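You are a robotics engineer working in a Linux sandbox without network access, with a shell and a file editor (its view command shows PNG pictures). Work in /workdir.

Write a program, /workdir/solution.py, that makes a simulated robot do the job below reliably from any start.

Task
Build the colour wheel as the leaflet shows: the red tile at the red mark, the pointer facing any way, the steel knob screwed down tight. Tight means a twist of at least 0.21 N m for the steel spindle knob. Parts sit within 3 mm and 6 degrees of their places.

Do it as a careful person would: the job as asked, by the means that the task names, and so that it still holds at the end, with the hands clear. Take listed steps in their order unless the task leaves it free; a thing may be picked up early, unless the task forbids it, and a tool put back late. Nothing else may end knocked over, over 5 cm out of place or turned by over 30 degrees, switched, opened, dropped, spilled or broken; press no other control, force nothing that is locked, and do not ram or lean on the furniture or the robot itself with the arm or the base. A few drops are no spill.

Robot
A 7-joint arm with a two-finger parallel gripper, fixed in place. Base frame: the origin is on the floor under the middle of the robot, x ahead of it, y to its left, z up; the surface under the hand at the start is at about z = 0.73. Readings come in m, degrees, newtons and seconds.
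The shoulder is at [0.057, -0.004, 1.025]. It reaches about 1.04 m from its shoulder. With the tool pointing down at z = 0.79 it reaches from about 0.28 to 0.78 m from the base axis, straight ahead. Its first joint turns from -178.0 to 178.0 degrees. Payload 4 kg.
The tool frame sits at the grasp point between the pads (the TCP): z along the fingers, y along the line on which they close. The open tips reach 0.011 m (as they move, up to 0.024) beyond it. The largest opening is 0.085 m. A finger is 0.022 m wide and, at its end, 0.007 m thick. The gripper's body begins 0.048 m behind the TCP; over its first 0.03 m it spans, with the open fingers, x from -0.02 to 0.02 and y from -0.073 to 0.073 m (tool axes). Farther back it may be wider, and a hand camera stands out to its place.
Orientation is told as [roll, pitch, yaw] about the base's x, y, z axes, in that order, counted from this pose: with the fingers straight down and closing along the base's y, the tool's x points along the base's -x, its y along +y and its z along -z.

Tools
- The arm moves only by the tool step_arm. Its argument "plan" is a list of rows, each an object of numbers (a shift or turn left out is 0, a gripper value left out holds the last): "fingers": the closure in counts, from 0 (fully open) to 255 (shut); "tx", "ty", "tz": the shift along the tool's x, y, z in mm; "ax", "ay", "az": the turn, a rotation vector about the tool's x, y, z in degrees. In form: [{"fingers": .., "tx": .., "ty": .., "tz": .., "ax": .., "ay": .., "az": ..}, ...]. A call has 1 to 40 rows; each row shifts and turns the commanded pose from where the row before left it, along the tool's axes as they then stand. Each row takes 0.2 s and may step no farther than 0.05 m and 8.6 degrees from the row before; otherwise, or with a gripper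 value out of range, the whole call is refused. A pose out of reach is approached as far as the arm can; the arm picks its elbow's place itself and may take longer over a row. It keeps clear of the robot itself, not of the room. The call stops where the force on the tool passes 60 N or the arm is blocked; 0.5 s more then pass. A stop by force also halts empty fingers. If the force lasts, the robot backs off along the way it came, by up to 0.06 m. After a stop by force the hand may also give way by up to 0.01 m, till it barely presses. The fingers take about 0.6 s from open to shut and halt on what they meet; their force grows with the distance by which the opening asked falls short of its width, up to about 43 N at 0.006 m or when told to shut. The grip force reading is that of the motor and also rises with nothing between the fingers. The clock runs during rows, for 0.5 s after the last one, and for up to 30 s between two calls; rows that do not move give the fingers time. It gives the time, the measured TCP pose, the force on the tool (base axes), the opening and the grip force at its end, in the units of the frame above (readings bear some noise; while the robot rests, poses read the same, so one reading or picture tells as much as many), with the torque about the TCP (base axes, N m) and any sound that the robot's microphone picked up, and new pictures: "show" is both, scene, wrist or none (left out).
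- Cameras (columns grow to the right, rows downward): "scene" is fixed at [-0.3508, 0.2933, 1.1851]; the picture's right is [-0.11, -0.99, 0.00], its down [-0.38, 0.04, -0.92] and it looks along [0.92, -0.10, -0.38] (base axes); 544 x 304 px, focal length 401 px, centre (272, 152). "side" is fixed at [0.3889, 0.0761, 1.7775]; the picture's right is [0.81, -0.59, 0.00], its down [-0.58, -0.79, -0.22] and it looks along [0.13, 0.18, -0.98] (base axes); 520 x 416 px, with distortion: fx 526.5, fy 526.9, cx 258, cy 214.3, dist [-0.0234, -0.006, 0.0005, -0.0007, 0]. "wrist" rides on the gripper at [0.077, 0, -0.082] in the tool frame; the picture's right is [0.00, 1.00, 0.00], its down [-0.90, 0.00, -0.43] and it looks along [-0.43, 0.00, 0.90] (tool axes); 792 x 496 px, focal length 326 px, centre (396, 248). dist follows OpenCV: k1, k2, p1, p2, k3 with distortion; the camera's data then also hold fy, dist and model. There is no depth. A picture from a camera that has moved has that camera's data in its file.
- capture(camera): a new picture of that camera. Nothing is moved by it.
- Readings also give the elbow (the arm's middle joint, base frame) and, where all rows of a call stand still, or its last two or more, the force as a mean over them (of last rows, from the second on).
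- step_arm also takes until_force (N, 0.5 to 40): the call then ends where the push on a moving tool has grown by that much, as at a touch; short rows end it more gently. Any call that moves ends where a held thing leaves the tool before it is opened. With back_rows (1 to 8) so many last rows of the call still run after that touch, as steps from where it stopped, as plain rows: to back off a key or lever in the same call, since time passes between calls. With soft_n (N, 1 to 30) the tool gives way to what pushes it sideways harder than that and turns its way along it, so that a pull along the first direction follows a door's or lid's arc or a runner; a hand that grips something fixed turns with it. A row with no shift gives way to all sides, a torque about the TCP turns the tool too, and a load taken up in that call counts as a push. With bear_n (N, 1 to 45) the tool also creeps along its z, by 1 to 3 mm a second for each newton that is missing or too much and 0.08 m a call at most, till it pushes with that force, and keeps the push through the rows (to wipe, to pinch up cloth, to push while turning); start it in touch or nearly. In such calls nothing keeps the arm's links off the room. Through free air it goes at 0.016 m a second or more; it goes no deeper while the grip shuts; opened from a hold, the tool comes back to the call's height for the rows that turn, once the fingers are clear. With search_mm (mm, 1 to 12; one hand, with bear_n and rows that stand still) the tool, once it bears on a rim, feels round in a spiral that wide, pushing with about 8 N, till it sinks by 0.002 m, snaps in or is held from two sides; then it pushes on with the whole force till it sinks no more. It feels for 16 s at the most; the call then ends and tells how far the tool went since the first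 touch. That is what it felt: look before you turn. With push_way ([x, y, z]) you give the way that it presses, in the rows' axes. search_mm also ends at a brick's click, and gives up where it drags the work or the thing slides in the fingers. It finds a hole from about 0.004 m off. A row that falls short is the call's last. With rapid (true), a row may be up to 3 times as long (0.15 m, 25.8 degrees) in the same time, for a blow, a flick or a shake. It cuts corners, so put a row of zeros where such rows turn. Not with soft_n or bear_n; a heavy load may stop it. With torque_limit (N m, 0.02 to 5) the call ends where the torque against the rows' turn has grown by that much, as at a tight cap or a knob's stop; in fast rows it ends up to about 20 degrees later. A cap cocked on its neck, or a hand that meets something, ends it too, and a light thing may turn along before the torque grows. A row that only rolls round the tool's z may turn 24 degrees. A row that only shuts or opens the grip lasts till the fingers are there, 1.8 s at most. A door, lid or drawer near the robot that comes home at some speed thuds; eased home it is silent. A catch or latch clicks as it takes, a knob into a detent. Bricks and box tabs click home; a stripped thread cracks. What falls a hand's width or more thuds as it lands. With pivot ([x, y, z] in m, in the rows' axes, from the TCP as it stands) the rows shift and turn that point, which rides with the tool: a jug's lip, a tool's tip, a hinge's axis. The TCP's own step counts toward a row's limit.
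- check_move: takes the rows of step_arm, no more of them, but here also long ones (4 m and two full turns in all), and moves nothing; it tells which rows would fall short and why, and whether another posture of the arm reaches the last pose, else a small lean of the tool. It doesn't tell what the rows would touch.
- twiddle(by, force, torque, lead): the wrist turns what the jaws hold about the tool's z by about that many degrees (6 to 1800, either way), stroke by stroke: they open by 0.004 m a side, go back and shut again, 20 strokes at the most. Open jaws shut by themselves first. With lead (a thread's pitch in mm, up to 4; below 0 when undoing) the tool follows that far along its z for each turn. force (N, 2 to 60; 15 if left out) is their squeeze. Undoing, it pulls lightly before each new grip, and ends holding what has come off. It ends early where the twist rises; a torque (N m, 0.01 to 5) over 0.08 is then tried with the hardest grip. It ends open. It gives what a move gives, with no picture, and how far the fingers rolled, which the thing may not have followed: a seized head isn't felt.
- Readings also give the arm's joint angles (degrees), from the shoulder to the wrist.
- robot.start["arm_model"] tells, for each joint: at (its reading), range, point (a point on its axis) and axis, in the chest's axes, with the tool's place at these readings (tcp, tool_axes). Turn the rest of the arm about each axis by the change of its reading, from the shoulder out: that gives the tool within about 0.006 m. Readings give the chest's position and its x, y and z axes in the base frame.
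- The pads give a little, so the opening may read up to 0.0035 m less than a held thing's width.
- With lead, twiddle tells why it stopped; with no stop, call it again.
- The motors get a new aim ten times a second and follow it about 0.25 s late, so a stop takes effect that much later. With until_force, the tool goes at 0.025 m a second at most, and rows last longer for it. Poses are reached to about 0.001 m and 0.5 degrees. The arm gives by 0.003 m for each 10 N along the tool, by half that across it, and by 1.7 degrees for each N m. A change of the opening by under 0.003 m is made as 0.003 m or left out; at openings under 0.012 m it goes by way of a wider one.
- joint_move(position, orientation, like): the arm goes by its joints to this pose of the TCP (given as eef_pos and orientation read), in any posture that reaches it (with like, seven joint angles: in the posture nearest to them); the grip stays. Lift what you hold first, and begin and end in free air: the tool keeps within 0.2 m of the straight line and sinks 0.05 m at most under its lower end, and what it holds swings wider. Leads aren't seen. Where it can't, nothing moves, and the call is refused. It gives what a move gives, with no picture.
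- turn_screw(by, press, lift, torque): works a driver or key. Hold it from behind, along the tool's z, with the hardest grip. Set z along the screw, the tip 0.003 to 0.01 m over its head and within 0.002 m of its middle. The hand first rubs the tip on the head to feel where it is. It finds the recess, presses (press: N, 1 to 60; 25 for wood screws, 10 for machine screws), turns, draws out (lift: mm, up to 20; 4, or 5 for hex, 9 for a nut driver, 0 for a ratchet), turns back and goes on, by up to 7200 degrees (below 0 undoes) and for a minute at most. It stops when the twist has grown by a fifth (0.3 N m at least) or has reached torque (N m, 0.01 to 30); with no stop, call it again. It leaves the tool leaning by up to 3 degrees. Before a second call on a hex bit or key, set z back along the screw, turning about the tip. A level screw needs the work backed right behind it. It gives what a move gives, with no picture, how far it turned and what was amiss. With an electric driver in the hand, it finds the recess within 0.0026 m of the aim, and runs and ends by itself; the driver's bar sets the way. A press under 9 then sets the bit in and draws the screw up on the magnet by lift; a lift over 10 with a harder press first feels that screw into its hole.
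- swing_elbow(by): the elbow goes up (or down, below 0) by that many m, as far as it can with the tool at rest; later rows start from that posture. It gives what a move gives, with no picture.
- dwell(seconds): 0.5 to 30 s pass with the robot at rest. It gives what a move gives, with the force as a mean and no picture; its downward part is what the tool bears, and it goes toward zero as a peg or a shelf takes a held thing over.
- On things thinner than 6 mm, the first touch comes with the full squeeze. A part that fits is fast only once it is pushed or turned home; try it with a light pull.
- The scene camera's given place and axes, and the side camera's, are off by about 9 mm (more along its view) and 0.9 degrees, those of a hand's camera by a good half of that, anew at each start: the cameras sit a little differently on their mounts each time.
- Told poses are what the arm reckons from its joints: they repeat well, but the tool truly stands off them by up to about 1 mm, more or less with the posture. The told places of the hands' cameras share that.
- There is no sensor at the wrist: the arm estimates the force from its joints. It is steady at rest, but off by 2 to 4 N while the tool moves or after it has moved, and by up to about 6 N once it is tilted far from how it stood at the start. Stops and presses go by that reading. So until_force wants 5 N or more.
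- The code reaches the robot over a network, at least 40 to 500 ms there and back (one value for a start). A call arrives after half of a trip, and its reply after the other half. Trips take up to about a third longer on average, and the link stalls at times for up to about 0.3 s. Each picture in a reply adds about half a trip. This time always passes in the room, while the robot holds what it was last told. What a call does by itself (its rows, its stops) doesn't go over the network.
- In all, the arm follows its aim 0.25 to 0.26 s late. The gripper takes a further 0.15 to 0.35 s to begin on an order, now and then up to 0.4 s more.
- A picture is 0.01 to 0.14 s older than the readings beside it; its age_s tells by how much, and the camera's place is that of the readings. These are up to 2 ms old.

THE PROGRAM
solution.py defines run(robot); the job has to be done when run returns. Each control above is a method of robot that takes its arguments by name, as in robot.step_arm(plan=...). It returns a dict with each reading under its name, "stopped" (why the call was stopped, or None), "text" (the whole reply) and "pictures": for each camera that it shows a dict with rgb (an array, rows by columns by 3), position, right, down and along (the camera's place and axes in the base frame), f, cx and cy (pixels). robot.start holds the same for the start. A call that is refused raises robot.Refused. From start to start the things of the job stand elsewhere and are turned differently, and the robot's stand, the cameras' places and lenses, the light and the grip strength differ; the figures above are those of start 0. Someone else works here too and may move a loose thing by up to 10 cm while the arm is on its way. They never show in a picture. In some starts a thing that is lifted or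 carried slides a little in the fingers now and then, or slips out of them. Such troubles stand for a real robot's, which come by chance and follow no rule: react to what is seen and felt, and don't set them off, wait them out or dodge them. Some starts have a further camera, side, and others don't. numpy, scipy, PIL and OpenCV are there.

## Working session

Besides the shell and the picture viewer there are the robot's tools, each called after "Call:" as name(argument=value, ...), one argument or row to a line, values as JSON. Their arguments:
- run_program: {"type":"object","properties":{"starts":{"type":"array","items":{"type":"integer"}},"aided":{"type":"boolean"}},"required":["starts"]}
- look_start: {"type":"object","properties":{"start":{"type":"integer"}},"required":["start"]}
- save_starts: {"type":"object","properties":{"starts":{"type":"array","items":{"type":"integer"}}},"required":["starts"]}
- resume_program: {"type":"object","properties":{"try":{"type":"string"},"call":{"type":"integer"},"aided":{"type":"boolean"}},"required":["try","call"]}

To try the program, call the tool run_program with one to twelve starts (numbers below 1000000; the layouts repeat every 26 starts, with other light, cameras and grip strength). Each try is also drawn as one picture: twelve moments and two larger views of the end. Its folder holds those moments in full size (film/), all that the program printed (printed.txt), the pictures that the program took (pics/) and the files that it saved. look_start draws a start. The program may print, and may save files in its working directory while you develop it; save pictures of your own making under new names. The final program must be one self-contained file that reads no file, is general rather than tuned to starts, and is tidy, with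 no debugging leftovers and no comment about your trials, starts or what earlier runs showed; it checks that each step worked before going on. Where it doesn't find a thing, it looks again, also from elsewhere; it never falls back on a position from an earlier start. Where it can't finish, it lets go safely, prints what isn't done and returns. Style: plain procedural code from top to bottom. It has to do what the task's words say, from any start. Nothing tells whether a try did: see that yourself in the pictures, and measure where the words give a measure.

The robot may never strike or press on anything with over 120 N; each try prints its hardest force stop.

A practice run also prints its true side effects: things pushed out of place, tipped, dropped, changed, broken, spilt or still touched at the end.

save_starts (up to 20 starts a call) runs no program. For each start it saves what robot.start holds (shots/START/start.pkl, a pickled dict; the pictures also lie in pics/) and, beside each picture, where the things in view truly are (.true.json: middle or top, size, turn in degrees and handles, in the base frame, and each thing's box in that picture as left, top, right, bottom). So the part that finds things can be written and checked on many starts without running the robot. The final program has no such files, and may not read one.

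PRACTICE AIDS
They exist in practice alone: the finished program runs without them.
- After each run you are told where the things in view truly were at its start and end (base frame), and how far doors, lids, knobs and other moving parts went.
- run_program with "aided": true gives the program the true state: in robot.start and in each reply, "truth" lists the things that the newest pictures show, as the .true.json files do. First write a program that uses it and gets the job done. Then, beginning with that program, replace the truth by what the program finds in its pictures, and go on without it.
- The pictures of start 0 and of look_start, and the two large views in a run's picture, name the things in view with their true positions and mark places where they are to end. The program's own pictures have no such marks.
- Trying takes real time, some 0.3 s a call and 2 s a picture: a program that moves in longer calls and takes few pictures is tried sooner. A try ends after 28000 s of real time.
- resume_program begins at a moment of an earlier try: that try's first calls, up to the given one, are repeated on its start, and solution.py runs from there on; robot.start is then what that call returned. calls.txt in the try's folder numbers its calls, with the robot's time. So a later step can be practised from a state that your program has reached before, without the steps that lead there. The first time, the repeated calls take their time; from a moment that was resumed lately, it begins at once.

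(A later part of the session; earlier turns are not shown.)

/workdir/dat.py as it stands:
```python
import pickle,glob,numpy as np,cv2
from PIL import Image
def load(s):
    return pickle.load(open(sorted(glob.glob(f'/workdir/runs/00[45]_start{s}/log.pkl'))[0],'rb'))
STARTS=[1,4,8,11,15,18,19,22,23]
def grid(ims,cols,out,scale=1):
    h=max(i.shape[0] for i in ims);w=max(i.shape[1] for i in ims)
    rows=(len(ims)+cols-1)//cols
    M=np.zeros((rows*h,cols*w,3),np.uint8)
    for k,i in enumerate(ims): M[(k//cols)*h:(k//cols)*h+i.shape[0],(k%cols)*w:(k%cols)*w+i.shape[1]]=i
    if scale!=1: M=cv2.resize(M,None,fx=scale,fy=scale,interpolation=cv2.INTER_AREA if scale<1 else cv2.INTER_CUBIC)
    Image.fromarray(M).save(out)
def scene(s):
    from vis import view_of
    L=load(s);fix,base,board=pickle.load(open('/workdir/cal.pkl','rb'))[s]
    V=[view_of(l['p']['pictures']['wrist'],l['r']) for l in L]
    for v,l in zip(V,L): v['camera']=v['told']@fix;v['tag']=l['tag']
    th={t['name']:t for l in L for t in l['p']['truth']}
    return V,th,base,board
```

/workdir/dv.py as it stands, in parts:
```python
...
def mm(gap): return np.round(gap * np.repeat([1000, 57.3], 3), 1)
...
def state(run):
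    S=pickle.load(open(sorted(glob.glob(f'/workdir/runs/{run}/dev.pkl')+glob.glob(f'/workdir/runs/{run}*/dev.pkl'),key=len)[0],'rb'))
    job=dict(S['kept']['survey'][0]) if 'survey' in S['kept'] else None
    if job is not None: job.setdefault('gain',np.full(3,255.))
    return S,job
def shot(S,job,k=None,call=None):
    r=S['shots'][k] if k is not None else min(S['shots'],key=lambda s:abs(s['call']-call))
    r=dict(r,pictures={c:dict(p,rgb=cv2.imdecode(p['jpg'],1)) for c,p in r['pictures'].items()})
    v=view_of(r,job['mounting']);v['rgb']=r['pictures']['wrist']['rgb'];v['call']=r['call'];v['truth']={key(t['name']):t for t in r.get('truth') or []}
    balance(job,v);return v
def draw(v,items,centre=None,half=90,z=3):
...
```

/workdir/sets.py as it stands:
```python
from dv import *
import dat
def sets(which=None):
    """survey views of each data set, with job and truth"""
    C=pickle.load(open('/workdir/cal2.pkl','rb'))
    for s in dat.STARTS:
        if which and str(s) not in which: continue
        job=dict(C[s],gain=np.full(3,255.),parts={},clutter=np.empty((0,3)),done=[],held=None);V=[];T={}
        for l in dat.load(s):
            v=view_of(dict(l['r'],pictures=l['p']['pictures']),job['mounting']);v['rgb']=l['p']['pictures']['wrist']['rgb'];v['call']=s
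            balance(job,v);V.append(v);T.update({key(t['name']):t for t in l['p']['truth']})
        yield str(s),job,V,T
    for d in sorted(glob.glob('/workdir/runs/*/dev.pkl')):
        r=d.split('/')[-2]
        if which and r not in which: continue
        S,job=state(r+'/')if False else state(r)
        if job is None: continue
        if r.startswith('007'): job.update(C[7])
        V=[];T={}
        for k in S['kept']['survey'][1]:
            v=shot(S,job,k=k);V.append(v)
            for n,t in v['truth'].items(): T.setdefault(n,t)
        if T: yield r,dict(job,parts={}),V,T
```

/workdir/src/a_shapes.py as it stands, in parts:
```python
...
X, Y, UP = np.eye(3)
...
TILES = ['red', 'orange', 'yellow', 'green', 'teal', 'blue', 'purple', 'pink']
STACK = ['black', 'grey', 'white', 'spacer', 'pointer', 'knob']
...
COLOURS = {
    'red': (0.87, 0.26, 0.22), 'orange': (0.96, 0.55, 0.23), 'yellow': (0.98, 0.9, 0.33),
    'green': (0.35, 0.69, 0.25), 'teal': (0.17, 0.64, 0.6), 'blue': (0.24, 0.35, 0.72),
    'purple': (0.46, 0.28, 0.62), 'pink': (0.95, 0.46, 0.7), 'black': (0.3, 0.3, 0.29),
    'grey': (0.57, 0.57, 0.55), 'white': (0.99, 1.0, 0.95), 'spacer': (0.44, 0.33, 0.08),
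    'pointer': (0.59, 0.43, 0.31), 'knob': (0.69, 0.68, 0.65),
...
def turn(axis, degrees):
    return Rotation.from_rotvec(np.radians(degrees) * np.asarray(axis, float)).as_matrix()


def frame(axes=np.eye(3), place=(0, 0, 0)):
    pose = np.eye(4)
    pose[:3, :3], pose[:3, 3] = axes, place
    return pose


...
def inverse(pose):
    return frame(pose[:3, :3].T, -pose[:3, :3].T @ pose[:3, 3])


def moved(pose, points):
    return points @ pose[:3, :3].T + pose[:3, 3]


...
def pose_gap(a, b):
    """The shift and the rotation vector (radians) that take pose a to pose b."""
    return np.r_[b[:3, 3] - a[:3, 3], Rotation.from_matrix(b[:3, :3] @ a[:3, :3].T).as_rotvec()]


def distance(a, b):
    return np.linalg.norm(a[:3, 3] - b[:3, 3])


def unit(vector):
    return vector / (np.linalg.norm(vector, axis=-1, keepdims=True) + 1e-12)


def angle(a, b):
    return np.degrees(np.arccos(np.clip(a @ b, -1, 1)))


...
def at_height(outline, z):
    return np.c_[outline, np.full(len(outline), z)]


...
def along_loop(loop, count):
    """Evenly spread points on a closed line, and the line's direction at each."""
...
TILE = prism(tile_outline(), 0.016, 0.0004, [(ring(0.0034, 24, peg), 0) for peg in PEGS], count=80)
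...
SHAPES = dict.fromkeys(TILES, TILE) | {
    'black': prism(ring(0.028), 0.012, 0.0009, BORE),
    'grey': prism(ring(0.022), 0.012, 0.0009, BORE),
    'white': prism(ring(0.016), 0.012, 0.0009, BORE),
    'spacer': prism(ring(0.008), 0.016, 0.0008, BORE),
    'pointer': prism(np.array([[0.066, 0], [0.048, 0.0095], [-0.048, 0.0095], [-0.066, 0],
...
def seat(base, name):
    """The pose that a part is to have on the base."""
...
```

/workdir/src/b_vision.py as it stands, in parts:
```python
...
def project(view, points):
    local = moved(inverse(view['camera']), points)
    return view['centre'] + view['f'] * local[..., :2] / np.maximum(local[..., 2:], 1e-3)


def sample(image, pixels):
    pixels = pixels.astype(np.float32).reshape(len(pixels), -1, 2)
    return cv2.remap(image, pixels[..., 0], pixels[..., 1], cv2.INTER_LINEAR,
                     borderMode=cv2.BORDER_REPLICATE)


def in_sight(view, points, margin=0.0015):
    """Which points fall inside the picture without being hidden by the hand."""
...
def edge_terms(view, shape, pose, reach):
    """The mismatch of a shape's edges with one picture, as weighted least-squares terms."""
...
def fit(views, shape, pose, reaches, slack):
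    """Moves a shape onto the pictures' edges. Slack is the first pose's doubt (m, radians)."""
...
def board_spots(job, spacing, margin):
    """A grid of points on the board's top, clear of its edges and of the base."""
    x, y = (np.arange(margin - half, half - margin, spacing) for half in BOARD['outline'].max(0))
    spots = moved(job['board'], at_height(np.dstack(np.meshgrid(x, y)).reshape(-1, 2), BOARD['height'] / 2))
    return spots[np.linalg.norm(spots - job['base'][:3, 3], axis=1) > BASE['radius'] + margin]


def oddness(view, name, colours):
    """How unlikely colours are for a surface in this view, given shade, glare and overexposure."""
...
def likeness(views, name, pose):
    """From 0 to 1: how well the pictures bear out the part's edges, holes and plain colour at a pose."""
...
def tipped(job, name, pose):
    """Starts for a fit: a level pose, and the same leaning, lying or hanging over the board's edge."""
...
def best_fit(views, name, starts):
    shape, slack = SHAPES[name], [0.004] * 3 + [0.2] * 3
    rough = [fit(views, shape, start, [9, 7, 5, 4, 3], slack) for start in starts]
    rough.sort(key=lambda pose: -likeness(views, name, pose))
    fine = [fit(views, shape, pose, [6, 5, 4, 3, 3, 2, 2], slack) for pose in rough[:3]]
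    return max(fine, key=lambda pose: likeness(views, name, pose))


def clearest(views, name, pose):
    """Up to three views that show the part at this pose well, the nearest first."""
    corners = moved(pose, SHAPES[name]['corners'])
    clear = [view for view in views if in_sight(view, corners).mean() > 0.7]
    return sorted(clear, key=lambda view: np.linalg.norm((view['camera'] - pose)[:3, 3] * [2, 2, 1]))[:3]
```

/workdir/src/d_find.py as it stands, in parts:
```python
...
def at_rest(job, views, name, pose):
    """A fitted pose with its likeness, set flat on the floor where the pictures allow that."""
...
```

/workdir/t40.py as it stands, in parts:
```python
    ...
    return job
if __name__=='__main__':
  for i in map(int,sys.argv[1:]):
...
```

```bash
cd /workdir; sed -n '/DONE pointer/,$p' runs/013_start8/dev.log | cut -c1-170 | head -40; sed -n '/DONE pointer/,$p' runs/013_start19/dev.log | cut -c1-170 | head -30; cat > t46.py <<'E'
from dv import *
r=sys.argv[1];n=sys.argv[2];S,job=state(r);ims=[]
for c in sys.argv[3:]:
    v=shot(S,job,call=int(c));t=v['truth'].get(n)
    ctr=np.array(t['centre']) if t else seat(job['base'],n)[:3,3]
    ims.append(draw(v,[],centre=ctr,half=55,z=3));print(v['call'],t and (t['centre'],t['tilt'],t['yaw']))
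grid(ims,4,'v/a.png')
E
python t46.py 013_start8 knob 425 428 432 437 440 447 449 465 468 470 472
```

```text
2 [423] DONE pointer 1 [ 0.4  0.7 -0.6]
2 [423]   route level 0.841 joints [  24.   36.   -2.   82.  -11.   53. -124.] want [ 14.  29.   0. 113.  20.  31. 111.]
2 [426]   route level 0.841 joints [-19.  40. -49. 112.  58.  49.  78.] want [  -1.   29.    0.  113.  -20.   31. -111.]
2 [429]  seen knob 0.58 err [ 0.4  0.  -2. ] tilt 15/14 []
2 [429]  grasp knob cost 2.4+0.0 lean 15 w 29 hold [ 0.  0. 25.]
2 [430]   route level 0.806 joints [   2.   29.    4.  114.  -25.   32. -106.] want [ -4.  33.   0. 118. -31.  25.  -4.]
2 [431]   rebase None [-0.7  3.9 -2.   0.5  0.2 -0.1] [1.4, 1.2, 1.4]
2 [432]  pre knob 0.62 [-0.5  0.7  0.   0.   0.  -0. ]
2 [433]   settle [-0.1  0.2  0.5  0.5  0.2 -0.1]
2 [435]  grip knob 0.0292 36.8 [-0.3, 0.8, 0.9] [-0.3  0.1  0.1  0.5  0.2 -0.1]
2 [436]   route level 0.888 joints [-18.  39. -21. 117.   2.  18. -36.] want [  29.   43.    0.   74.   -3.   61. -118.]
2 [438]  hold knob 0.69 [ 0.4 -0.   0.   0.  -0.  -0. ] 0.73 [ 0.8 -0.  -0.3  0.  -1.4 -0. ] true ([-0.4, -0.2, 1.2], 2)
2 [438]  base knob [-0.   0.2 -0.1] 0.66 drop 0
2 [439]   settle [-0.7  0.1  1.4  0.1  0.   0.2]
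2 [440]   settle [ 0.7 -0.6 -0.1  0.1  0.   0.2]
2 [442]  enter knob False [ 0.3  0.3 10.   0.1  0.   0.2] [0.3, 1.5, -0.1]
1 [443]    text twiddle stopped: the grip shut on nothing
1 [443] twiddle the grip shut on nothing 213.0 [-0.4  0.7 14.3  0.6 -0.3  5.7] [0.16, 0.2, -0.05]
2 [444]   route level 0.898 joints [  31.   41.    4.   74.   -7.   64. -110.] want [ 36.  36.   0.  81.  12.  56. 124.]
2 [448]   route level 0.925 joints [ 11.  45. -48.  80.  47.  68.  99.] want [  25.   36.    0.   81.  -12.   56. -123.]
2 [451]  seen knob 0.62 err [ 0.6  0.1 -1.1] tilt 0/0 []
2 [451]  base [(np.float64(0.63), np.float64(0.4)), (np.float64(0.62), np.float64(0.4))]
2 [452]   route level 0.883 joints [  29.   36.    6.   81.  -16.   56. -120.] want [31. 44.  0. 72. -0. 64.  0.]
2 [454]   settle [-0.4  1.2  0.3  0.2 -0.1 -0.1]
2 [455]   settle [-0.   0.3  0.5  0.1 -0.2 -0.1]
1 [457] twiddle None 900.0 [ -0.2   0.4   4.5  -0.7   0.9 179.5] [0.06, 0.44, -0.03]
1 [459] twiddle None 730.0 [ -0.    0.6   0.4  -1.    0.  169.2] [0.07, -0.03, -0.09]
1 [461]    text twiddle stopped: the twist at the wrist rose to the torque asked for
1 [461] twiddle the twist at the wrist rose to the torque asked for 373.0 [ -0.4   0.3   0.7   0.2   0.3 -26. ] [0.17, -0.01, -0.02]
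2 [462]   route level 0.883 joints [ 30.  44.  -2.  72.   1.  64. -26.] want [ 36.  35.   0.  80.  12.  57. 124.]
2 [465]   route level 0.932 joints [ 17.  40. -36.  79.  37.  64. 106.] want [  25.   35.    0.   80.  -12.   57. -123.]
1 [468]  unseen [('knob', np.float64(0.39))]
2 [468]   route level 0.932 joints [  37.   36.   19.   81.  -25.   59. -113.] want [  32.   39.    0.   53.    2.   89. -111.]
2 [470]   route level 1.035 joints [  40.   39.   19.   53.  -10.   90. -103.] want [ 30.  39.   0.  53.  -2.  89. 111.]
1 [472]  seen knob 0.47 err [198.6  87.8 -57.2] tilt 31/0 []
2 [472]   route level 0.916 joints [ 18.  41. -29.  52.  17.  90. 100.] want [ 37.  58.   0.  39.  14.  69. 106.]
2 [474]   route level 0.891 joints [ 31.  60. -19.  37.  32.  72. 100.] want [  23.   61.    0.   37.  -14.   68. -107.]
1 [476]  unseen [('knob', np.float64(0.29))]
2 [476]   route level 0.891 joints [  23.   61.    1.   37.  -16.   68. -106.] want [ 30.  55.   0.  36.   2.  74. -94.]
2 [478]   route level 0.965 joints [ 31.  54.   6.  36.  -3.  74. -92.] want [28. 55.  0. 36. -2. 74. 94.]
2 [476] DONE pointer 1 [-0.1  0.2 -0.4]
2 [476]   route level 0.849 joints [  48.   56.   53.   56.  -54.   80. -106.] want [ 23.  42.   0.  85.  14.  46. 121.]
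2 [479]   route level 0.849 joints [ 29.  42.  10.  84.   4.  45. 129.] want [  12.   42.    0.   85.  -14.   46. -120.]
2 [482]  seen knob 0.69 err [ 0.5 -0.3 -0.4] tilt 0/0 []
2 [482]  grasp knob cost 0.3+0.1 lean 0 w 29 hold [ 0.   0.  23.5]
2 [483]   route level 0.815 joints [ 43.  54.  59.  85. -62.  69. -88.] want [  18.   49.    0.   74.   -0.   56. -159.]
2 [485]  pre knob 0.77 [-0.1  0.1 -0.1 -0.   0.  -0. ]
2 [486]   settle [ 2.2  0.6  0.1 -0.2  0.2  0.5]
2 [487]   settle [ 0.3 -0.  -0.1 -0.2  0.2  0.5]
2 [489]  grip knob 0.0293 28.9 [1.0, -0.9, 0.5] [-0.  -0.2  0.1 -0.2  0.2  0.5]
2 [490]   route level 0.884 joints [  47.   65.   64.   76.  -58.   73. -122.] want [33. 59.  0. 40. -0. 81. 87.]
1 [491]    text step_arm stopped in row 5: the held thing left the tool; the commanded pose is now the measured one
2 [491]   route level 0.92 joints [  47.   58.   68.   71.  -53.   83. -126.] want [ 23.  34.   0.  75.  11.  62. 125.]
2 [495]   route level 0.964 joints [ 29.  35.  10.  75.   4.  63. 131.] want [  12.   34.    0.   75.  -11.   62. -125.]
2 [498]  seen knob 0.62 err [ 0.3  0.1 -6.1] tilt 4/180 []
2 [498]   route level 0.843 joints [ 44.  45.  62.  76. -52.  79. -98.] want [ 30.  43.   0.  84.  16.  49. 101.]
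2 [501]   route level 0.843 joints [ 35.  43.   9.  84.   8.  49. 108.] want [  17.   43.    0.   84.  -16.   49. -101.]
1 [503]  seen knob 0.54 err [-0.  -0.8 -5.7] tilt 1/180 []
2 [503]  base [(np.float64(0.6), np.float64(0.3)), (np.float64(0.61), np.float64(0.3))]
2 [503]  grasp knob cost 2.0+0.0 lean 1 w 29 hold [ 0.  0. 25.]
2 [504]   route level 0.811 joints [ 44.  51.  50.  85. -55.  67. -74.] want [ 23.  47.   0.  80.  -0.  52. -78.]
2 [506]  pre knob 0.6 [ 0.1  0.4 -0.1 -0.  -0.  -0. ]
2 [507]   settle [-0.7 -0.8  1.9 -0.3  0.6  0.5]
2 [508]   settle [ 0.5  0.1  0.4 -0.2  0.5  0.5]
2 [511]  grip knob 0.0288 28.8 [1.1, 0.4, 1.5] [-0.3 -0.7 -0.1 -0.2  0.5  0.5]
2 [512]   route level 0.892 joints [ 47.  57.  46.  81. -44.  60. -47.] want [ 33.  59.   0.  40.   1.  81. -93.]
2 [514]  hold knob 0.77 [ 0.2 -0.  -0.   0.   0.  -0. ] 0.79 [ 0.7 -0.1 -0.7  0.   0.2  0. ] true ([-0.2, -0.4, 5.5], 179)
2 [514]  base knob [ 0.  -0.2 -0.1] 0.76 drop 0
2 [515]   settle [-1.4  0.6 -0.7 -0.2  0.2  0.6]
2 [516]   settle [-0.3 -0.3 -0.4 -0.2  0.2  0.7]
426 ([0.499, 0.052, 0.74], 14, 171.0)
429 ([0.499, 0.052, 0.74], 14, 171.0)
432 ([0.499, 0.052, 0.74], 14, 171.0)
438 ([0.551, 0.296, 0.858], 2, 119.0)
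438 ([0.551, 0.296, 0.858], 2, 119.0)
448 ([0.551, 0.297, 0.831], 0, -119.0)
448 ([0.551, 0.297, 0.831], 0, -119.0)
465 ([0.551, 0.297, 0.824], 0, 35.0)
468 ([0.551, 0.297, 0.824], 0, 35.0)
470 ([0.551, 0.297, 0.824], 0, 35.0)
472 ([0.551, 0.297, 0.824], 0, 35.0)
```

View /workdir/v/a.png

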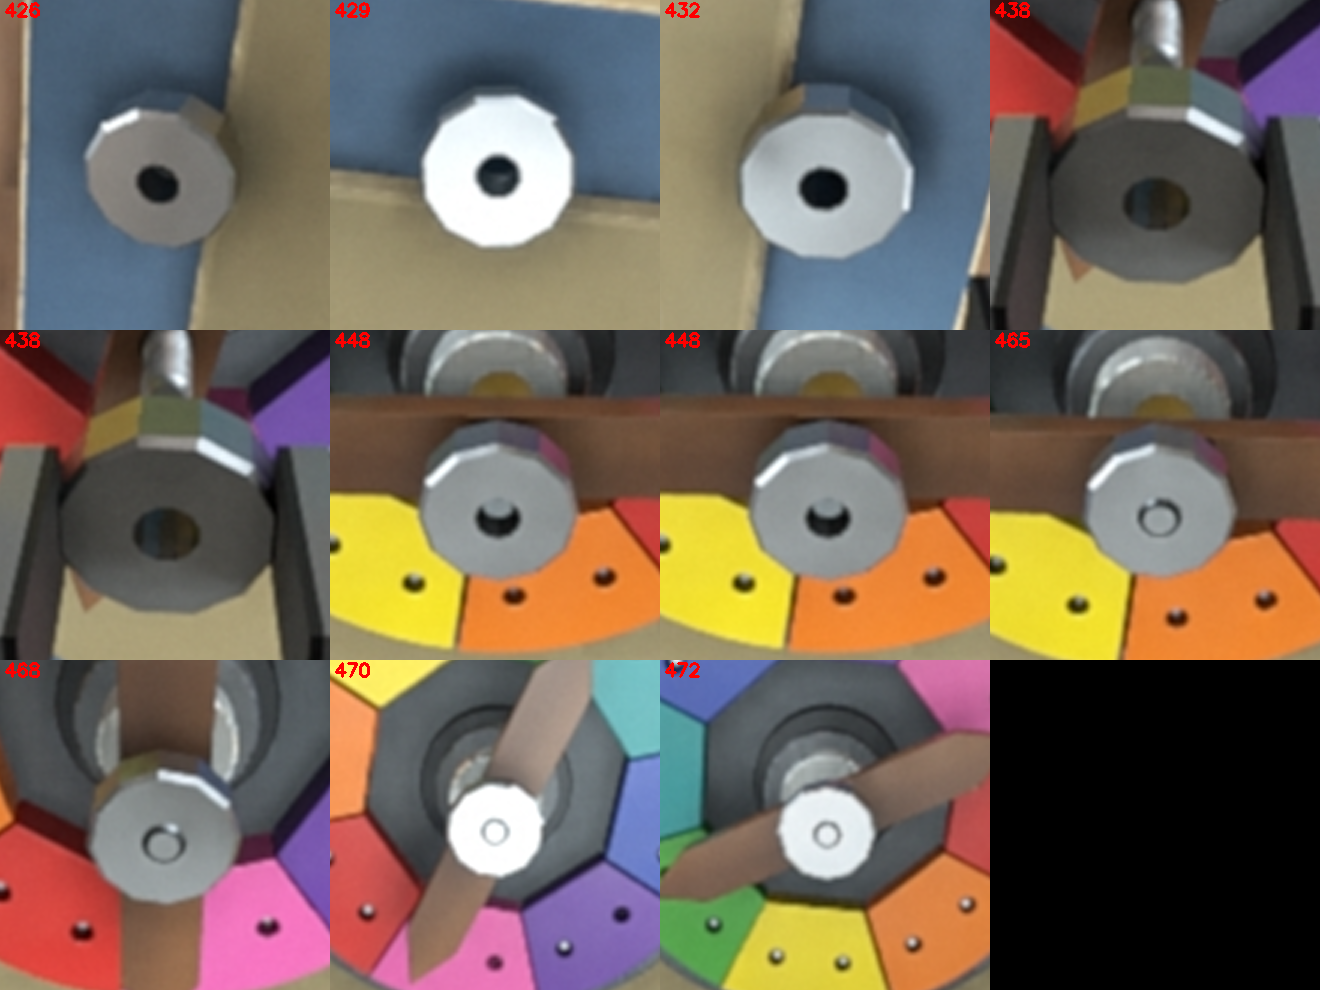

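```bash
cd /workdir; python t46.py 013_start19 knob 479 482 495 498 501 503 506 514 522 525 527 529; sed -n '/\[516\]/,$p' runs/013_start19/dev.log | cut -c1-170 | head -6; sed -n '486,492p;515,520p' runs/013_start19/calls.txt
```

```text
479 ([0.612, 0.18, 0.747], 0, -112.0)
482 ([0.612, 0.18, 0.747], 0, -112.0)
495 ([0.58, 0.225, 0.747], 180, -174.0)
498 ([0.58, 0.225, 0.747], 180, -174.0)
501 ([0.58, 0.225, 0.747], 180, -174.0)
503 ([0.58, 0.225, 0.747], 180, -174.0)
506 ([0.58, 0.225, 0.747], 180, -174.0)
514 ([0.621, 0.368, 0.86], 179, -179.0)
522 ([0.622, 0.367, 0.823], 180, 120.0)
525 ([0.622, 0.367, 0.823], 180, 120.0)
527 ([0.622, 0.367, 0.823], 180, 120.0)
529 ([0.622, 0.367, 0.823], 180, 120.0)
2 [516]   settle [-0.3 -0.3 -0.4 -0.2  0.2  0.7]
2 [517]  enter knob False [-0.3 -0.1  9.4 -0.2  0.2  0.6] [0.6, -0.1, 0.9]
1 [518]    text twiddle stopped: the grip shut on nothing
1 [518] twiddle the grip shut on nothing 60.0 [ -0.7   0.7   8.3  -1.    1.9 120.4] [0.19, 0.04, 0.16]
2 [519]   route level 0.892 joints [ 40.  60.  21.  39. -17.  84.  34.] want [ 38.  49.   0.  54.  11.  68. 127.]
2 [522]   route level 0.926 joints [ 40.  49.   4.  54.   7.  68. 129.] want [  28.   49.    0.   54.  -11.   68. -127.]
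486 1591.6 s step_arm
487 1592.8 s step_arm
488 1595.7 s step_arm
489 1597.6 s step_arm
490 1598.9 s step_arm
491 1600.5 s step_arm
492 1609.4 s step_arm
515 1683.5 s step_arm
516 1684.8 s step_arm
517 1688.0 s step_arm
518 1707.8 s twiddle
519 1709.3 s step_arm
520 1714.4 s step_arm
```

View /workdir/v/a.png

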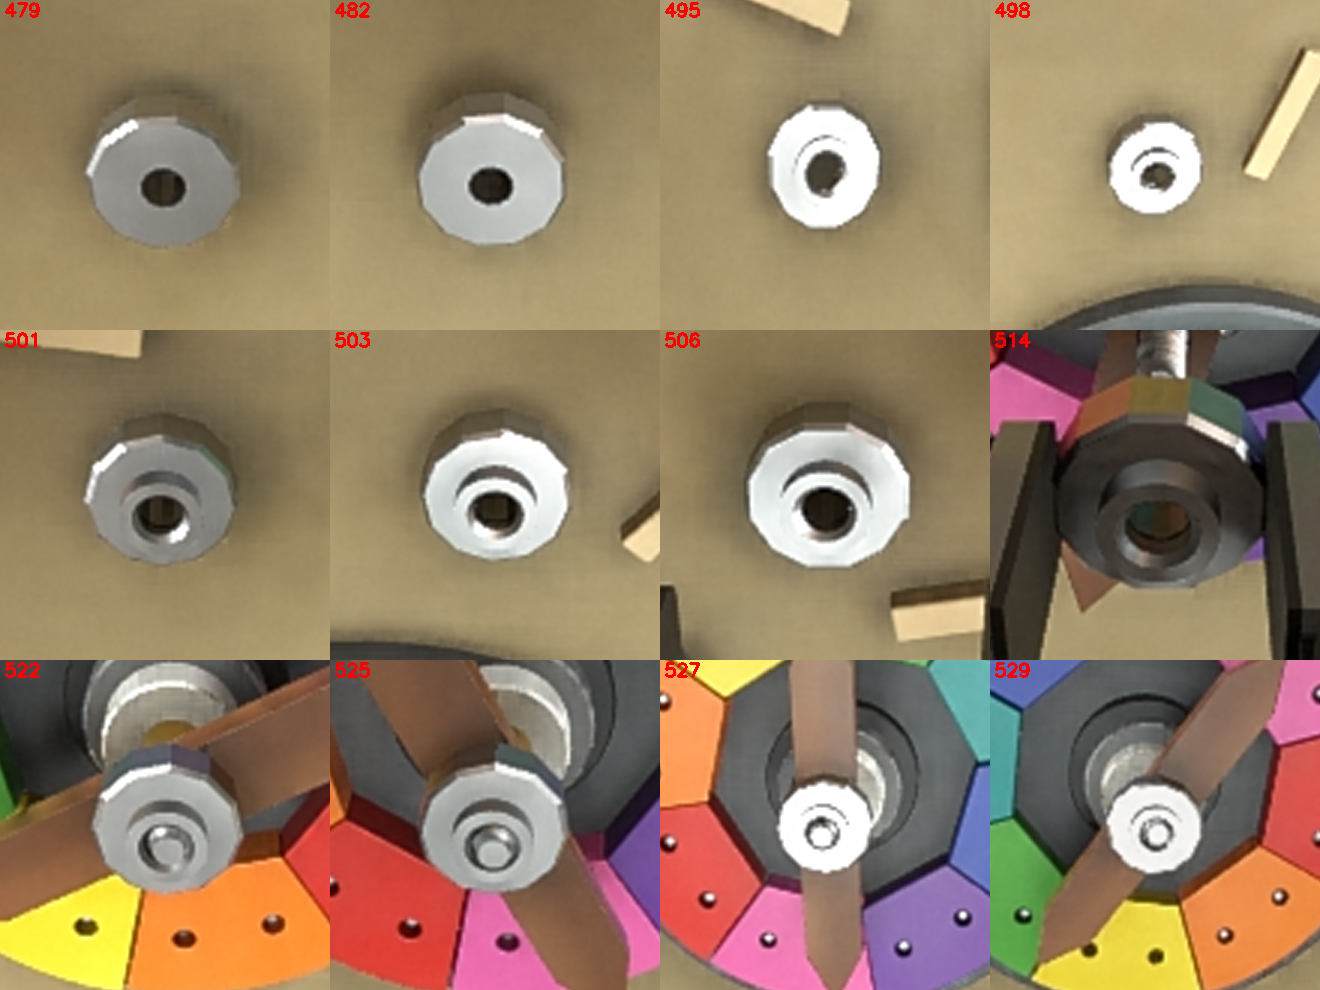

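```bash
cd /workdir; cat > t47.py <<'E'
from dv import *
def parts(views,name,pose):
    shape=SHAPES[name];kin=[name]+[o for o in TILES if o!=name and name in TILES]
    for view in views:
        own = fit([view], shape, pose, [2, 2], [0.0003] * 3 + [1e-4] * 3)
        terms = edge_terms(view, shape, own, 2)
        eye = moved(inverse(own), view['camera'][:3, 3])
        face = 0 if name == 'spacer' else np.sign(eye[2]) * shape['height'] / 2
        spots = moved(own, at_height(along_loop(shape['outline'] * 0.72, 24)[0], face))
        colours = sample(view['image'], project(view, spots))[:, 0];usual=np.median(colours,0)
        print('   ',[round(terms['support'][terms['kind']==k].mean(),2) for k in set(terms['kind'])],usual,view['gain'],'mottle',np.median(np.linalg.norm(colours - usual, axis=1)).round(1),np.round([min(30,oddness(view,o,usual)) for o in kin],1))
if __name__=='__main__':
  ims=[]
  for r,n,calls in [('013_start8','knob',(465,468)),('013_start23','red',(62,65)),('013_start23','yellow',(121,124)),('013_start23','yellow',(161,164)),('013_start23','teal',(290,293)),('013_start23','grey',(491,494)),('013_start23','grey',(548,551)),('013_start23','white',(682,685))]:
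    S,job=state(r);V=[shot(S,job,call=c) for c in calls];t=V[-1]['truth'][n]
    job['done']=(TILES+STACK)[:(TILES+STACK).index(n)]
    for o in job['done']: job['parts'][o]=seat(job['base'],o)
    P=frame(turn(UP,t['yaw']),t['centre']);Q=best_fit(V,n,tipped(job,n,P));s,R=at_rest(job,V,n,Q)
    print(r,n,[v['call'] for v in V],t['centre'],round(likeness(V,n,P),2),round(likeness(V,n,Q),2),round(s,2),mm(pose_gap(P,R)));parts(V,n,R)
    ims+=[draw(v,[(n,R)],half=80,z=2) for v in V]
  grid(ims,4,'v/a.png')
E
python t47.py
```

```text
013_start8 knob [465, 468] [0.551, 0.297, 0.824] 0.66 0.71 0.72 [ 0.4  0.3 -1.   0.  -0.  12.9]
    [np.float64(0.76), np.float64(0.58), np.float64(0.82)] [150.258 156.719 157.907] [256.506 265.798 275.659] mottle 4.7 [1.6]
    [np.float64(0.71), np.float64(0.59), np.float64(0.92)] [143.506 149.932 150.246] [268.65  279.026 293.01 ] mottle 17.9 [1.5]
013_start23 red [62, 65] [0.599, 0.346, 0.763] 0.45 0.52 0.49 [ 0.5 -0.4 -0.4  0.  -0.  -0.1]
    [np.float64(0.81), np.float64(0.67), np.float64(0.78)] [204.228  63.037  56.478] [335.681 324.064 339.421] mottle 27.1 [ 6.8 30.  30.  30.  30.  30.  30.  30. ]
    [np.float64(0.85), np.float64(0.79), np.float64(0.87)] [199.267  63.254  55.973] [376.565 352.301 377.35 ] mottle 24.5 [13.4 30.  30.  30.  30.  30.  30.  30. ]
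013_start23 yellow [121, 124] [0.401, 0.363, 0.747] 0.32 0.34 0.34 [-0.5 -0.2 -0.1  0.  -0.   0.1]
    [np.float64(0.75), np.float64(0.68), np.float64(0.85)] [248.338 241.291 121.511] [363.581 358.272 372.892] mottle 31.2 [ 4.8 30.   4.  30.  30.  30.  30.  30. ]
    [np.float64(0.78), np.float64(0.76), np.float64(0.85)] [254.12  240.652 100.499] [367.573 361.967 371.42 ] mottle 33.0 [ 5.1 30.   2.2 30.  30.  30.  30.  30. ]
013_start23 yellow [161, 164] [0.599, 0.249, 0.763] 0.19 0.19 0.19 [ 0.3 -0.2 -0.4  0.  -0.  -0.2]
    [np.float64(0.87), np.float64(0.74), np.float64(0.81)] [253.728 230.186  63.935] [377.677 370.282 386.92 ] mottle 33.6 [ 6.8 30.   5.5 30.  30.  30.  30.  30. ]
    [np.float64(0.89), np.float64(0.75), np.float64(0.88)] [247.632 224.202  74.876] [377.964 375.272 402.983] mottle 55.2 [ 9. 30.  3. 30. 30. 30. 30. 30.]
013_start23 teal [291, 293] [0.504, 0.249, 0.763] 0.28 0.39 0.38 [-0.7 -0.2 -0.4  0.  -0.   0.2]
    [np.float64(0.88), np.float64(0.83), np.float64(0.86)] [ 81.992 198.585 194.277] [393.597 399.001 427.132] mottle 25.8 [16.6 30.  30.  30.  30.  30.  30.  30. ]
    [np.float64(0.79), np.float64(0.82), np.float64(0.83)] [ 81.094 188.078 185.189] [394.13  430.034 464.007] mottle 28.8 [24.2 30.  30.  30.  30.  30.  30.  30. ]
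013_start23 grey [491, 494] [0.643, 0.163, 0.745] 0.39 0.4 0.41 [ 0.3 -0.3 -0.1  0.  -0.   5.5]
    [np.float64(0.87), np.float64(0.62), np.float64(0.6)] [148.339 143.638 142.723] [393.928 394.839 414.427] mottle 22.2 [5.6]
    [np.float64(0.77), np.float64(0.72), np.float64(0.48)] [139.41  136.658 137.118] [364.353 358.14  397.063] mottle 35.8 [6.]
013_start23 grey [548, 551] [0.551, 0.297, 0.773] 0.39 0.41 0.41 [-0.3  0.4 -0.6  0.  -0.   4.3]
    [np.float64(0.79), np.float64(0.53), np.float64(0.56)] [156.818 150.979 149.374] [394.259 406.896 421.329] mottle 23.9 [6.8]
    [np.float64(0.71), np.float64(0.56), np.float64(0.52)] [129.092 124.505 122.531] [383.621 377.262 392.859] mottle 23.7 [8.1]
013_start23 white [681, 685] [0.552, 0.298, 0.785] 0.35 0.44 0.44 [ -0.4  -1.4   3.9 -31.1  -7.8   4.8]
    [np.float64(0.74), np.float64(0.07), np.float64(0.55)] [250.718 246.987 241.968] [324.268 313.651 328.668] mottle 3.1 [3.4]
    [np.float64(0.54), np.float64(0.28), np.float64(0.42)] [241.97  235.464 228.448] [373.904 362.521 378.072] mottle 25.7 [9.8]
```

View /workdir/v/a.png

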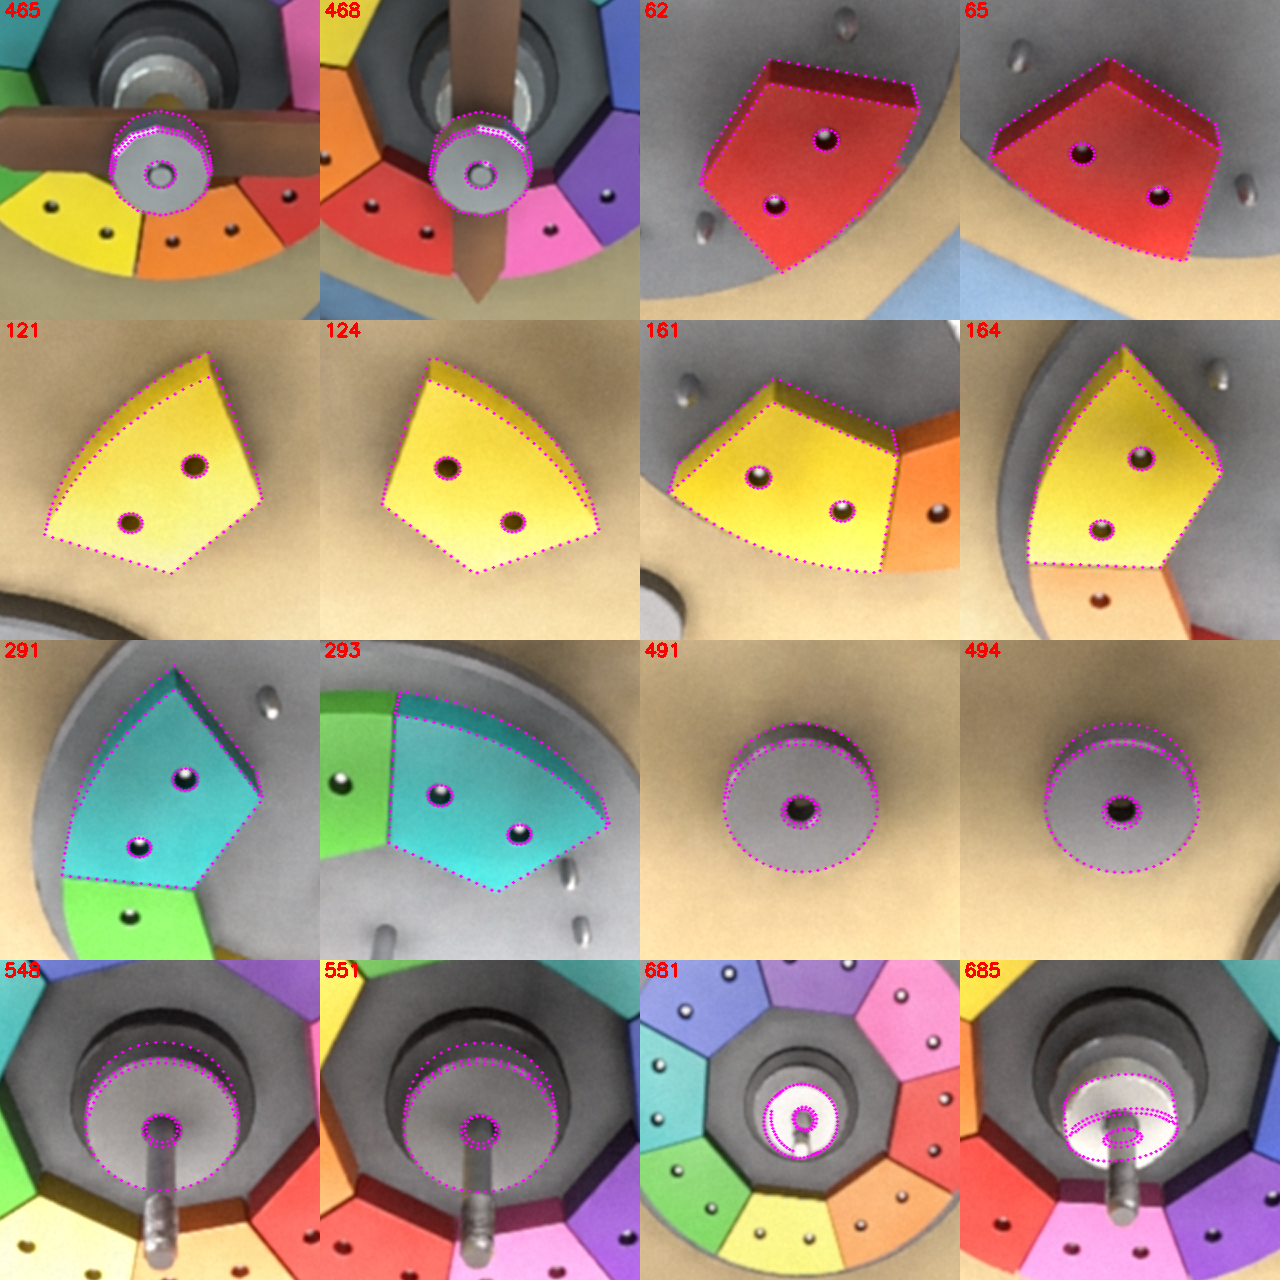

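```bash
cd /workdir; python - <<'E'
import re,glob,numpy as np
for f in sorted(glob.glob('runs/0*/dev.log')):
    for l in open(f):
        m=re.search(r'hold (\w+) .* true \(\[(.*)\], (\d+)\)',l)
        if m:
            t=np.array(eval(m[2]));tl=min(int(m[3]),180-int(m[3]))
            if abs(t).max()>1.4 or tl>2 or l[0]=='1': print(f.split('/')[1],l[:170].rstrip())
E
cat > t48.py <<'E'
from sets import *
for nm,job,V,T in sets(sys.argv[1:] or None):
    out=[]
    for n in TILES:
        if n not in T: continue
        t=T[n];P=frame(turn(UP,t['yaw']),t['centre']);C=clearest(V,n,P)
        if len(C)<2: continue
        odd=[]
        for v in C:
            sp=moved(P,at_height(along_loop(TILE['outline']*.72,24)[0],.008));u=np.median(sample(v['image'],project(v,sp))[:,0],0)
            odd.append([min(30,oddness(v,o,u)) for o in TILES])
        odd=np.mean(odd,0);k=TILES.index(n);o=odd.copy();o[k]=99
        if o.min()-odd[k]<9: out.append(f'{n} {odd[k]:.1f} vs {TILES[o.argmin()]} {o.min():.1f}')
    print(nm,V[3]['gain'].round(),out,flush=True)
E
python t48.py
```

```text
008_start0 1 [50]  hold red 0.76 [-0.3 -0.1 -0.  -0.  -0.  -0. ] 0.84 [ 0.5 -0.2 -0.6 -0.  -0.8 -0. ] true ([0.9, 0.3, 0.3], 0)
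008_start0 1 [107]  hold yellow 0.44 [ 0.8  0.4  0.   0.   0.  -0. ] 0.8 [ 0.9  0.1 -1.1  0.   3.7 -0. ] true ([0.0, -0.8, 0.1], 4)
008_start0 2 [165]  hold teal 0.85 [ 0.4  0.2 -0.  -0.  -0.  -0. ] 0.87 [ 0.7  0.2 -0.2 -0.  -0.2 -0. ] true ([1.5, -0.1, 0.9], 1)
008_start0 1 [192]  hold blue 0.61 [-0.1  0.1  0.   0.  -0.   0. ] 0.82 [-0.6  0.2  0.6 -0.  -1.1  0.1] true ([-0.7, 0.7, 1.3], 1)
008_start23 1 [48]  hold red 0.69 [ 1.8 -0.1  0.   0.  -0.  -0. ] 0.77 [ 1.2  0.1  0.7  0.1 -0.1 -0. ] true ([0.8, 0.1, 1.8], 1)
008_start4 1 [194]  hold blue 0.77 [ 0.4  0.2  0.   0.  -0.   0. ] 0.87 [ 0.3  0.2  0.1 -0.  -0.9 -0. ] true ([0.2, 0.9, 0.3], 0)
008_start9 1 [276]  hold black 0.74 [-0.1 -0.1 -0.   0.   0.  -0. ] 0.82 [-0.  -0.1 -0.4  0.   1.1 -0. ] true ([0.4, 0.0, -0.9], 1)
008_start9 1 [304]  hold grey 0.64 [ 0.2  0.2  0.   0.  -0.  -0. ] 0.74 [-0.4  0.   1.1 -0.  -0.1 -0. ] true ([-0.2, 0.3, 0.8], 0)
008_start9 1 [392]  hold pointer 0.66 [-0.2 -0.1 -0.   0.   0.  -0. ] 0.78 [ 0.5 -0.  -1.2 -0.  -0.   0.1] true ([0.1, 0.6, -1.2], 1)
013_start0 2 [80]  hold orange 0.88 [-0.5  0.1 -0.   0.   0.   0. ] 0.91 [-0.5  0.1 -0.2  0.   0.5  0. ] true ([-1.7, -0.2, 0.5], 0)
013_start0 1 [222]  hold blue 0.65 [ 0.2  0.2  0.  -0.  -0.   0. ] 0.85 [-0.2  0.2  0.5  0.  -0.6 -0. ] true ([-0.6, 1.1, 0.9], 0)
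013_start0 1 [419]  hold spacer 0.58 [ 0.1  0.  -0.   0.   0.   0. ] 0.82 [  0.   -0.    0.1   0.  -12.6   0. ] true ([-0.0, 0.4, -0.2], 1)
013_start0 2 [421]  hold spacer 0.79 [-0. -0.  0.  0. -0. -0.] 0.8 [-0.2 -0.  -0.   0.  -0.7  0. ] true ([-1.0, -0.2, -0.4], 13)
013_start19 1 [404]  hold white 0.73 [ 0.4 -0.1  0.  -0.  -0.   0. ] 0.82 [-0.6  0.   1.9  0.   1.4  0. ] true ([-0.3, -0.3, 1.1], 2)
013_start19 2 [514]  hold knob 0.77 [ 0.2 -0.  -0.   0.   0.  -0. ] 0.79 [ 0.7 -0.1 -0.7  0.   0.2  0. ] true ([-0.2, -0.4, 5.5], 179)
013_start23 1 [52]  hold red 0.79 [-0.   0.2 -0.   0.   0.  -0.1] 0.88 [ 0.3  0.1 -0.8 -0.  -0.1 -0. ] true ([0.1, 0.5, 0.2], 0)
013_start23 1 [709]  hold spacer 0.72 [-0.4  0.1  0.   0.   0.  -0. ] 0.87 [  5.8   0.1   1.    0.  -18.2   0. ] true ([0.2, 0.0, 0.1], 178)
013_start23 1 [711]  hold spacer 0.81 [ 0.7 -0.1  0.   0.  -0.   0. ] 0.92 [-5.6 -0.1  1.2  0.   4.6 -0. ] true ([-5.9, 0.0, 0.9], 163)
013_start23 1 [713]  hold spacer 0.8 [-0.1 -0.  -0.   0.   0.  -0. ] 0.9 [ 0.1 -0.  -0.1  0.   0.5 -0. ] true ([0.2, 0.0, -0.1], 167)
013_start8 1 [317]  hold grey 0.49 [ 1.   0.3  0.  -0.  -0.  -0. ] 0.58 [-0.1  0.2  1.2 -0.  -0.6 -0. ] true ([0.3, 0.2, 2.0], 2)
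1 [293. 304. 344.] []
4 [237. 232. 241.] []
8 [246. 253. 265.] []
11 [223. 214. 226.] []
15 [293. 283. 283.] ['yellow 1.9 vs orange 9.1']
18 [286. 284. 283.] []
19 [243. 241. 239.] []
22 [235. 226. 214.] []
23 [348. 333. 354.] ['yellow 2.9 vs orange 4.7', 'pink 2.4 vs purple 6.8']
007_start7 [312. 331. 366.] []
008_start0 [281. 291. 336.] []
008_start23 [349. 338. 361.] ['yellow 3.0 vs orange 3.9', 'pink 2.0 vs purple 4.4']
008_start4 [279. 276. 288.] []
008_start8 [258. 267. 284.] []
008_start9 [263. 266. 264.] []
013_start0 [262. 270. 312.] []
013_start19 [252. 251. 255.] []
013_start23 [376. 370. 394.] ['orange 3.7 vs yellow 10.5', 'yellow 2.7 vs orange 3.7', 'pink 2.0 vs yellow 2.9']
013_start8 [238. 247. 260.] []
```

```bash
cd /workdir; cat > t49.py <<'E'
from sets import *
import collections
def tint(view,pose):
    eye=moved(inverse(pose),view['camera'][:3,3]);at,way=TILE['rims'][2]
    sides=at[np.cross(unit(eye-at),way)[:,2]>0.15]*[1,1,0]
    top=at_height(along_loop(TILE['outline']*.8,24)[0],np.sign(eye[2])*.008)
    sp=moved(pose,np.vstack([sides,top]));sp=sp[in_sight(view,sp)]
    c=sample(view['image'],project(view,sp))[:,0]
    w=np.clip((250-c.max(1))/15,0.02,1)
    return (c/view['gain']@np.exp(2j*np.pi*np.arange(3)/3)*w).sum()/w.sum(),w.sum()
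H=collections.defaultdict(list)
for nm,job,V,T in sets(sys.argv[1:] or None):
    for n in TILES:
        if n not in T or T[n]['tilt']: continue
        t=T[n];P=frame(turn(UP,t['yaw']),t['centre']);C=clearest(V,n,P)
        if len(C)<2: continue
        P=fit(C,TILE,P,[3,2],[.001]*3+[.02]*3)
        z=[tint(v,P) for v in C];H[n].append((np.degrees(np.angle(sum(a*b for a,b in z))),nm))
for r in ['013_start23','013_start0','013_start8']:
    S,job=state(r)
    for k in range(14,len(S['shots']),3):
        v=shot(S,job,k=k)
        for n in TILES:
            t=v['truth'].get(n)
            if not t or t['tilt'] or t['centre'][2]>.765: continue
            P=frame(turn(UP,t['yaw']),t['centre'])
            if distance(P,v['camera'])<.24 and in_sight(v,moved(P,TILE['corners'])).mean()>.9 and t['centre'][2]<.75: H[n].append((np.degrees(np.angle(tint(v,P)[0])),f'{r}:{v["call"]}'))
for n in TILES:
    h=sorted(H[n]);print(n,round(np.degrees(np.angle(np.array(COLOURS[n])@np.exp(2j*np.pi*np.arange(3)/3)))),len(h),np.median([a for a,b in h]).round(),[(round(a),b) for a,b in h[:2]+h[-3:]])
E
python t49.py
```

```text
red 3 20 5.0 [(4, '013_start8:32'), (4, '008_start4'), (7, '23'), (7, '15'), (9, '18')]
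orange 26 22 25.0 [(24, '013_start8:61'), (24, '8'), (26, '013_start0:69'), (26, '22'), (27, '013_start23:86')]
yellow 54 24 50.0 [(39, '013_start23'), (43, '008_start23'), (53, '11'), (53, '013_start8:32'), (55, '22')]
green 107 17 104.0 [(99, '22'), (102, '15'), (108, '008_start8'), (108, '013_start0:125'), (108, '013_start8')]
teal 176 15 172.0 [(168, '18'), (169, '1'), (176, '013_start0:155'), (176, '4'), (177, '008_start9')]
blue -133 16 -129.0 [(-132, '15'), (-132, '8'), (-114, '23'), (-103, '008_start23'), (-97, '013_start23')]
purple -88 26 -83.0 [(-87, '013_start8'), (-87, '008_start8'), (-72, '013_start23'), (-70, '013_start23:272'), (-49, '013_start23:254')]
pink -29 24 -15.0 [(-26, '013_start8:236'), (-25, '008_start9'), (-6, '23'), (-4, '008_start23'), (-3, '013_start23')]
```

```bash
cd /workdir; cat > t50.py <<'E'
from sets import *
def odd(job,v,P,local):
    sp=moved(P,at_height(along_loop(TILE['outline']*.72,24)[0],.008));c=sample(v['image'],project(v,sp))[:,0]
    w=dict(v)
    if local:
        s=board_spots(job,.01,.008);d=np.linalg.norm(s-P[:3,3],axis=1);s=s[(d>.045)&(d<.08)];s=s[in_sight(v,s)]
        if len(s)>10:
            b=np.median(sample(v['image'],project(v,s))[:,0],0)/COLOURS['board']
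            w['gain']=v['gain']*(b/v['gain'])[1:].mean()
    if local==2: return np.array([np.minimum(30,oddness(w,o,c)).mean() for o in TILES])
    return np.array([min(30,oddness(w,o,np.median(c,0))) for o in TILES])
def report(job,C,n,P):
    out=[]
    for local in (0,1,2):
        O=np.mean([odd(job,v,P,local) for v in C],0);k=TILES.index(n);o=O.copy();o[k]=99
        out.append(f'{O[k]:.1f}/{TILES[o.argmin()][:3]} {o.min():.1f}')
    return out
for nm,job,V,T in sets(['23','008_start23','013_start23','15']):
    for n in ('red','orange','yellow','pink','purple'):
        t=T[n];P=frame(turn(UP,t['yaw']),t['centre']);C=[v for v in V if in_sight(v,moved(P,TILE['corners'])).mean()>.7]
        print(nm,n,len(C),report(job,C,n,P))
S,job=state('013_start23');ims=[]
for n,calls in [('yellow',(121,124)),('yellow',(129,132)),('orange',(84,86)),('pink',(398,401))]:
    V=[shot(S,job,call=c) for c in calls];t=V[-1]['truth'][n];P=frame(turn(UP,t['yaw']),t['centre']);print(n,report(job,V,n,P))
V=[shot(S,job,k=k) for k in S['kept']['survey'][1]]
grid([cv2.resize(v['rgb'],None,fx=.5,fy=.5,interpolation=cv2.INTER_AREA) for v in V],4,'v/a.png')
E
python t50.py
```

```text
15 red 8 ['0.6/ora 30.0', '0.7/ora 30.0', '0.8/ora 30.0']
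15 orange 9 ['2.9/yel 29.2', '3.1/yel 29.4', '3.4/yel 29.4']
15 yellow 5 ['3.0/ora 10.1', '2.9/ora 8.2', '3.0/ora 8.3']
15 pink 8 ['2.2/red 30.0', '2.2/red 30.0', '2.2/red 30.0']
15 purple 8 ['0.7/red 30.0', '0.7/red 30.0', '0.8/red 30.0']
23 red 7 ['1.8/ora 29.4', '1.2/ora 30.0', '1.2/ora 30.0']
23 orange 15 ['2.7/yel 19.2', '2.3/yel 21.3', '2.4/yel 21.1']
23 yellow 6 ['2.9/ora 5.0', '2.6/ora 3.8', '4.4/ora 5.5']
23 pink 7 ['2.2/pur 6.6', '1.5/pur 4.7', '1.5/pur 4.8']
23 purple 11 ['2.0/blu 29.9', '1.9/blu 29.8', '2.2/blu 29.8']
008_start23 red 6 ['2.2/ora 26.7', '1.9/ora 27.7', '2.2/ora 27.7']
008_start23 orange 9 ['3.0/yel 12.2', '3.7/yel 13.0', '4.0/yel 13.4']
008_start23 yellow 9 ['3.5/ora 5.4', '2.8/ora 3.8', '3.2/ora 4.1']
008_start23 pink 10 ['2.0/pur 5.7', '1.6/pur 4.5', '1.8/pur 4.6']
008_start23 purple 7 ['4.2/red 30.0', '3.1/red 30.0', '3.2/blu 30.0']
013_start23 red 6 ['2.6/ora 25.7', '2.7/ora 27.5', '2.6/ora 27.2']
013_start23 orange 8 ['2.8/yel 7.6', '2.8/yel 7.4', '3.5/yel 8.2']
013_start23 yellow 9 ['3.2/ora 4.6', '2.7/ora 3.7', '2.9/ora 3.8']
013_start23 pink 10 ['1.9/pur 4.4', '1.3/pur 3.7', '1.4/pur 3.8']
013_start23 purple 6 ['5.2/red 30.0', '4.1/red 30.0', '4.1/red 30.0']
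yellow ['4.7/ora 3.0', '4.7/ora 5.3', '3.8/ora 5.8']
yellow ['2.9/ora 3.9', '2.9/ora 4.3', '4.1/ora 4.6']
orange ['3.7/red 30.0', '3.1/red 30.0', '4.2/yel 30.0']
pink ['2.5/pur 7.5', '2.1/pur 5.6', '3.3/pur 7.7']
```

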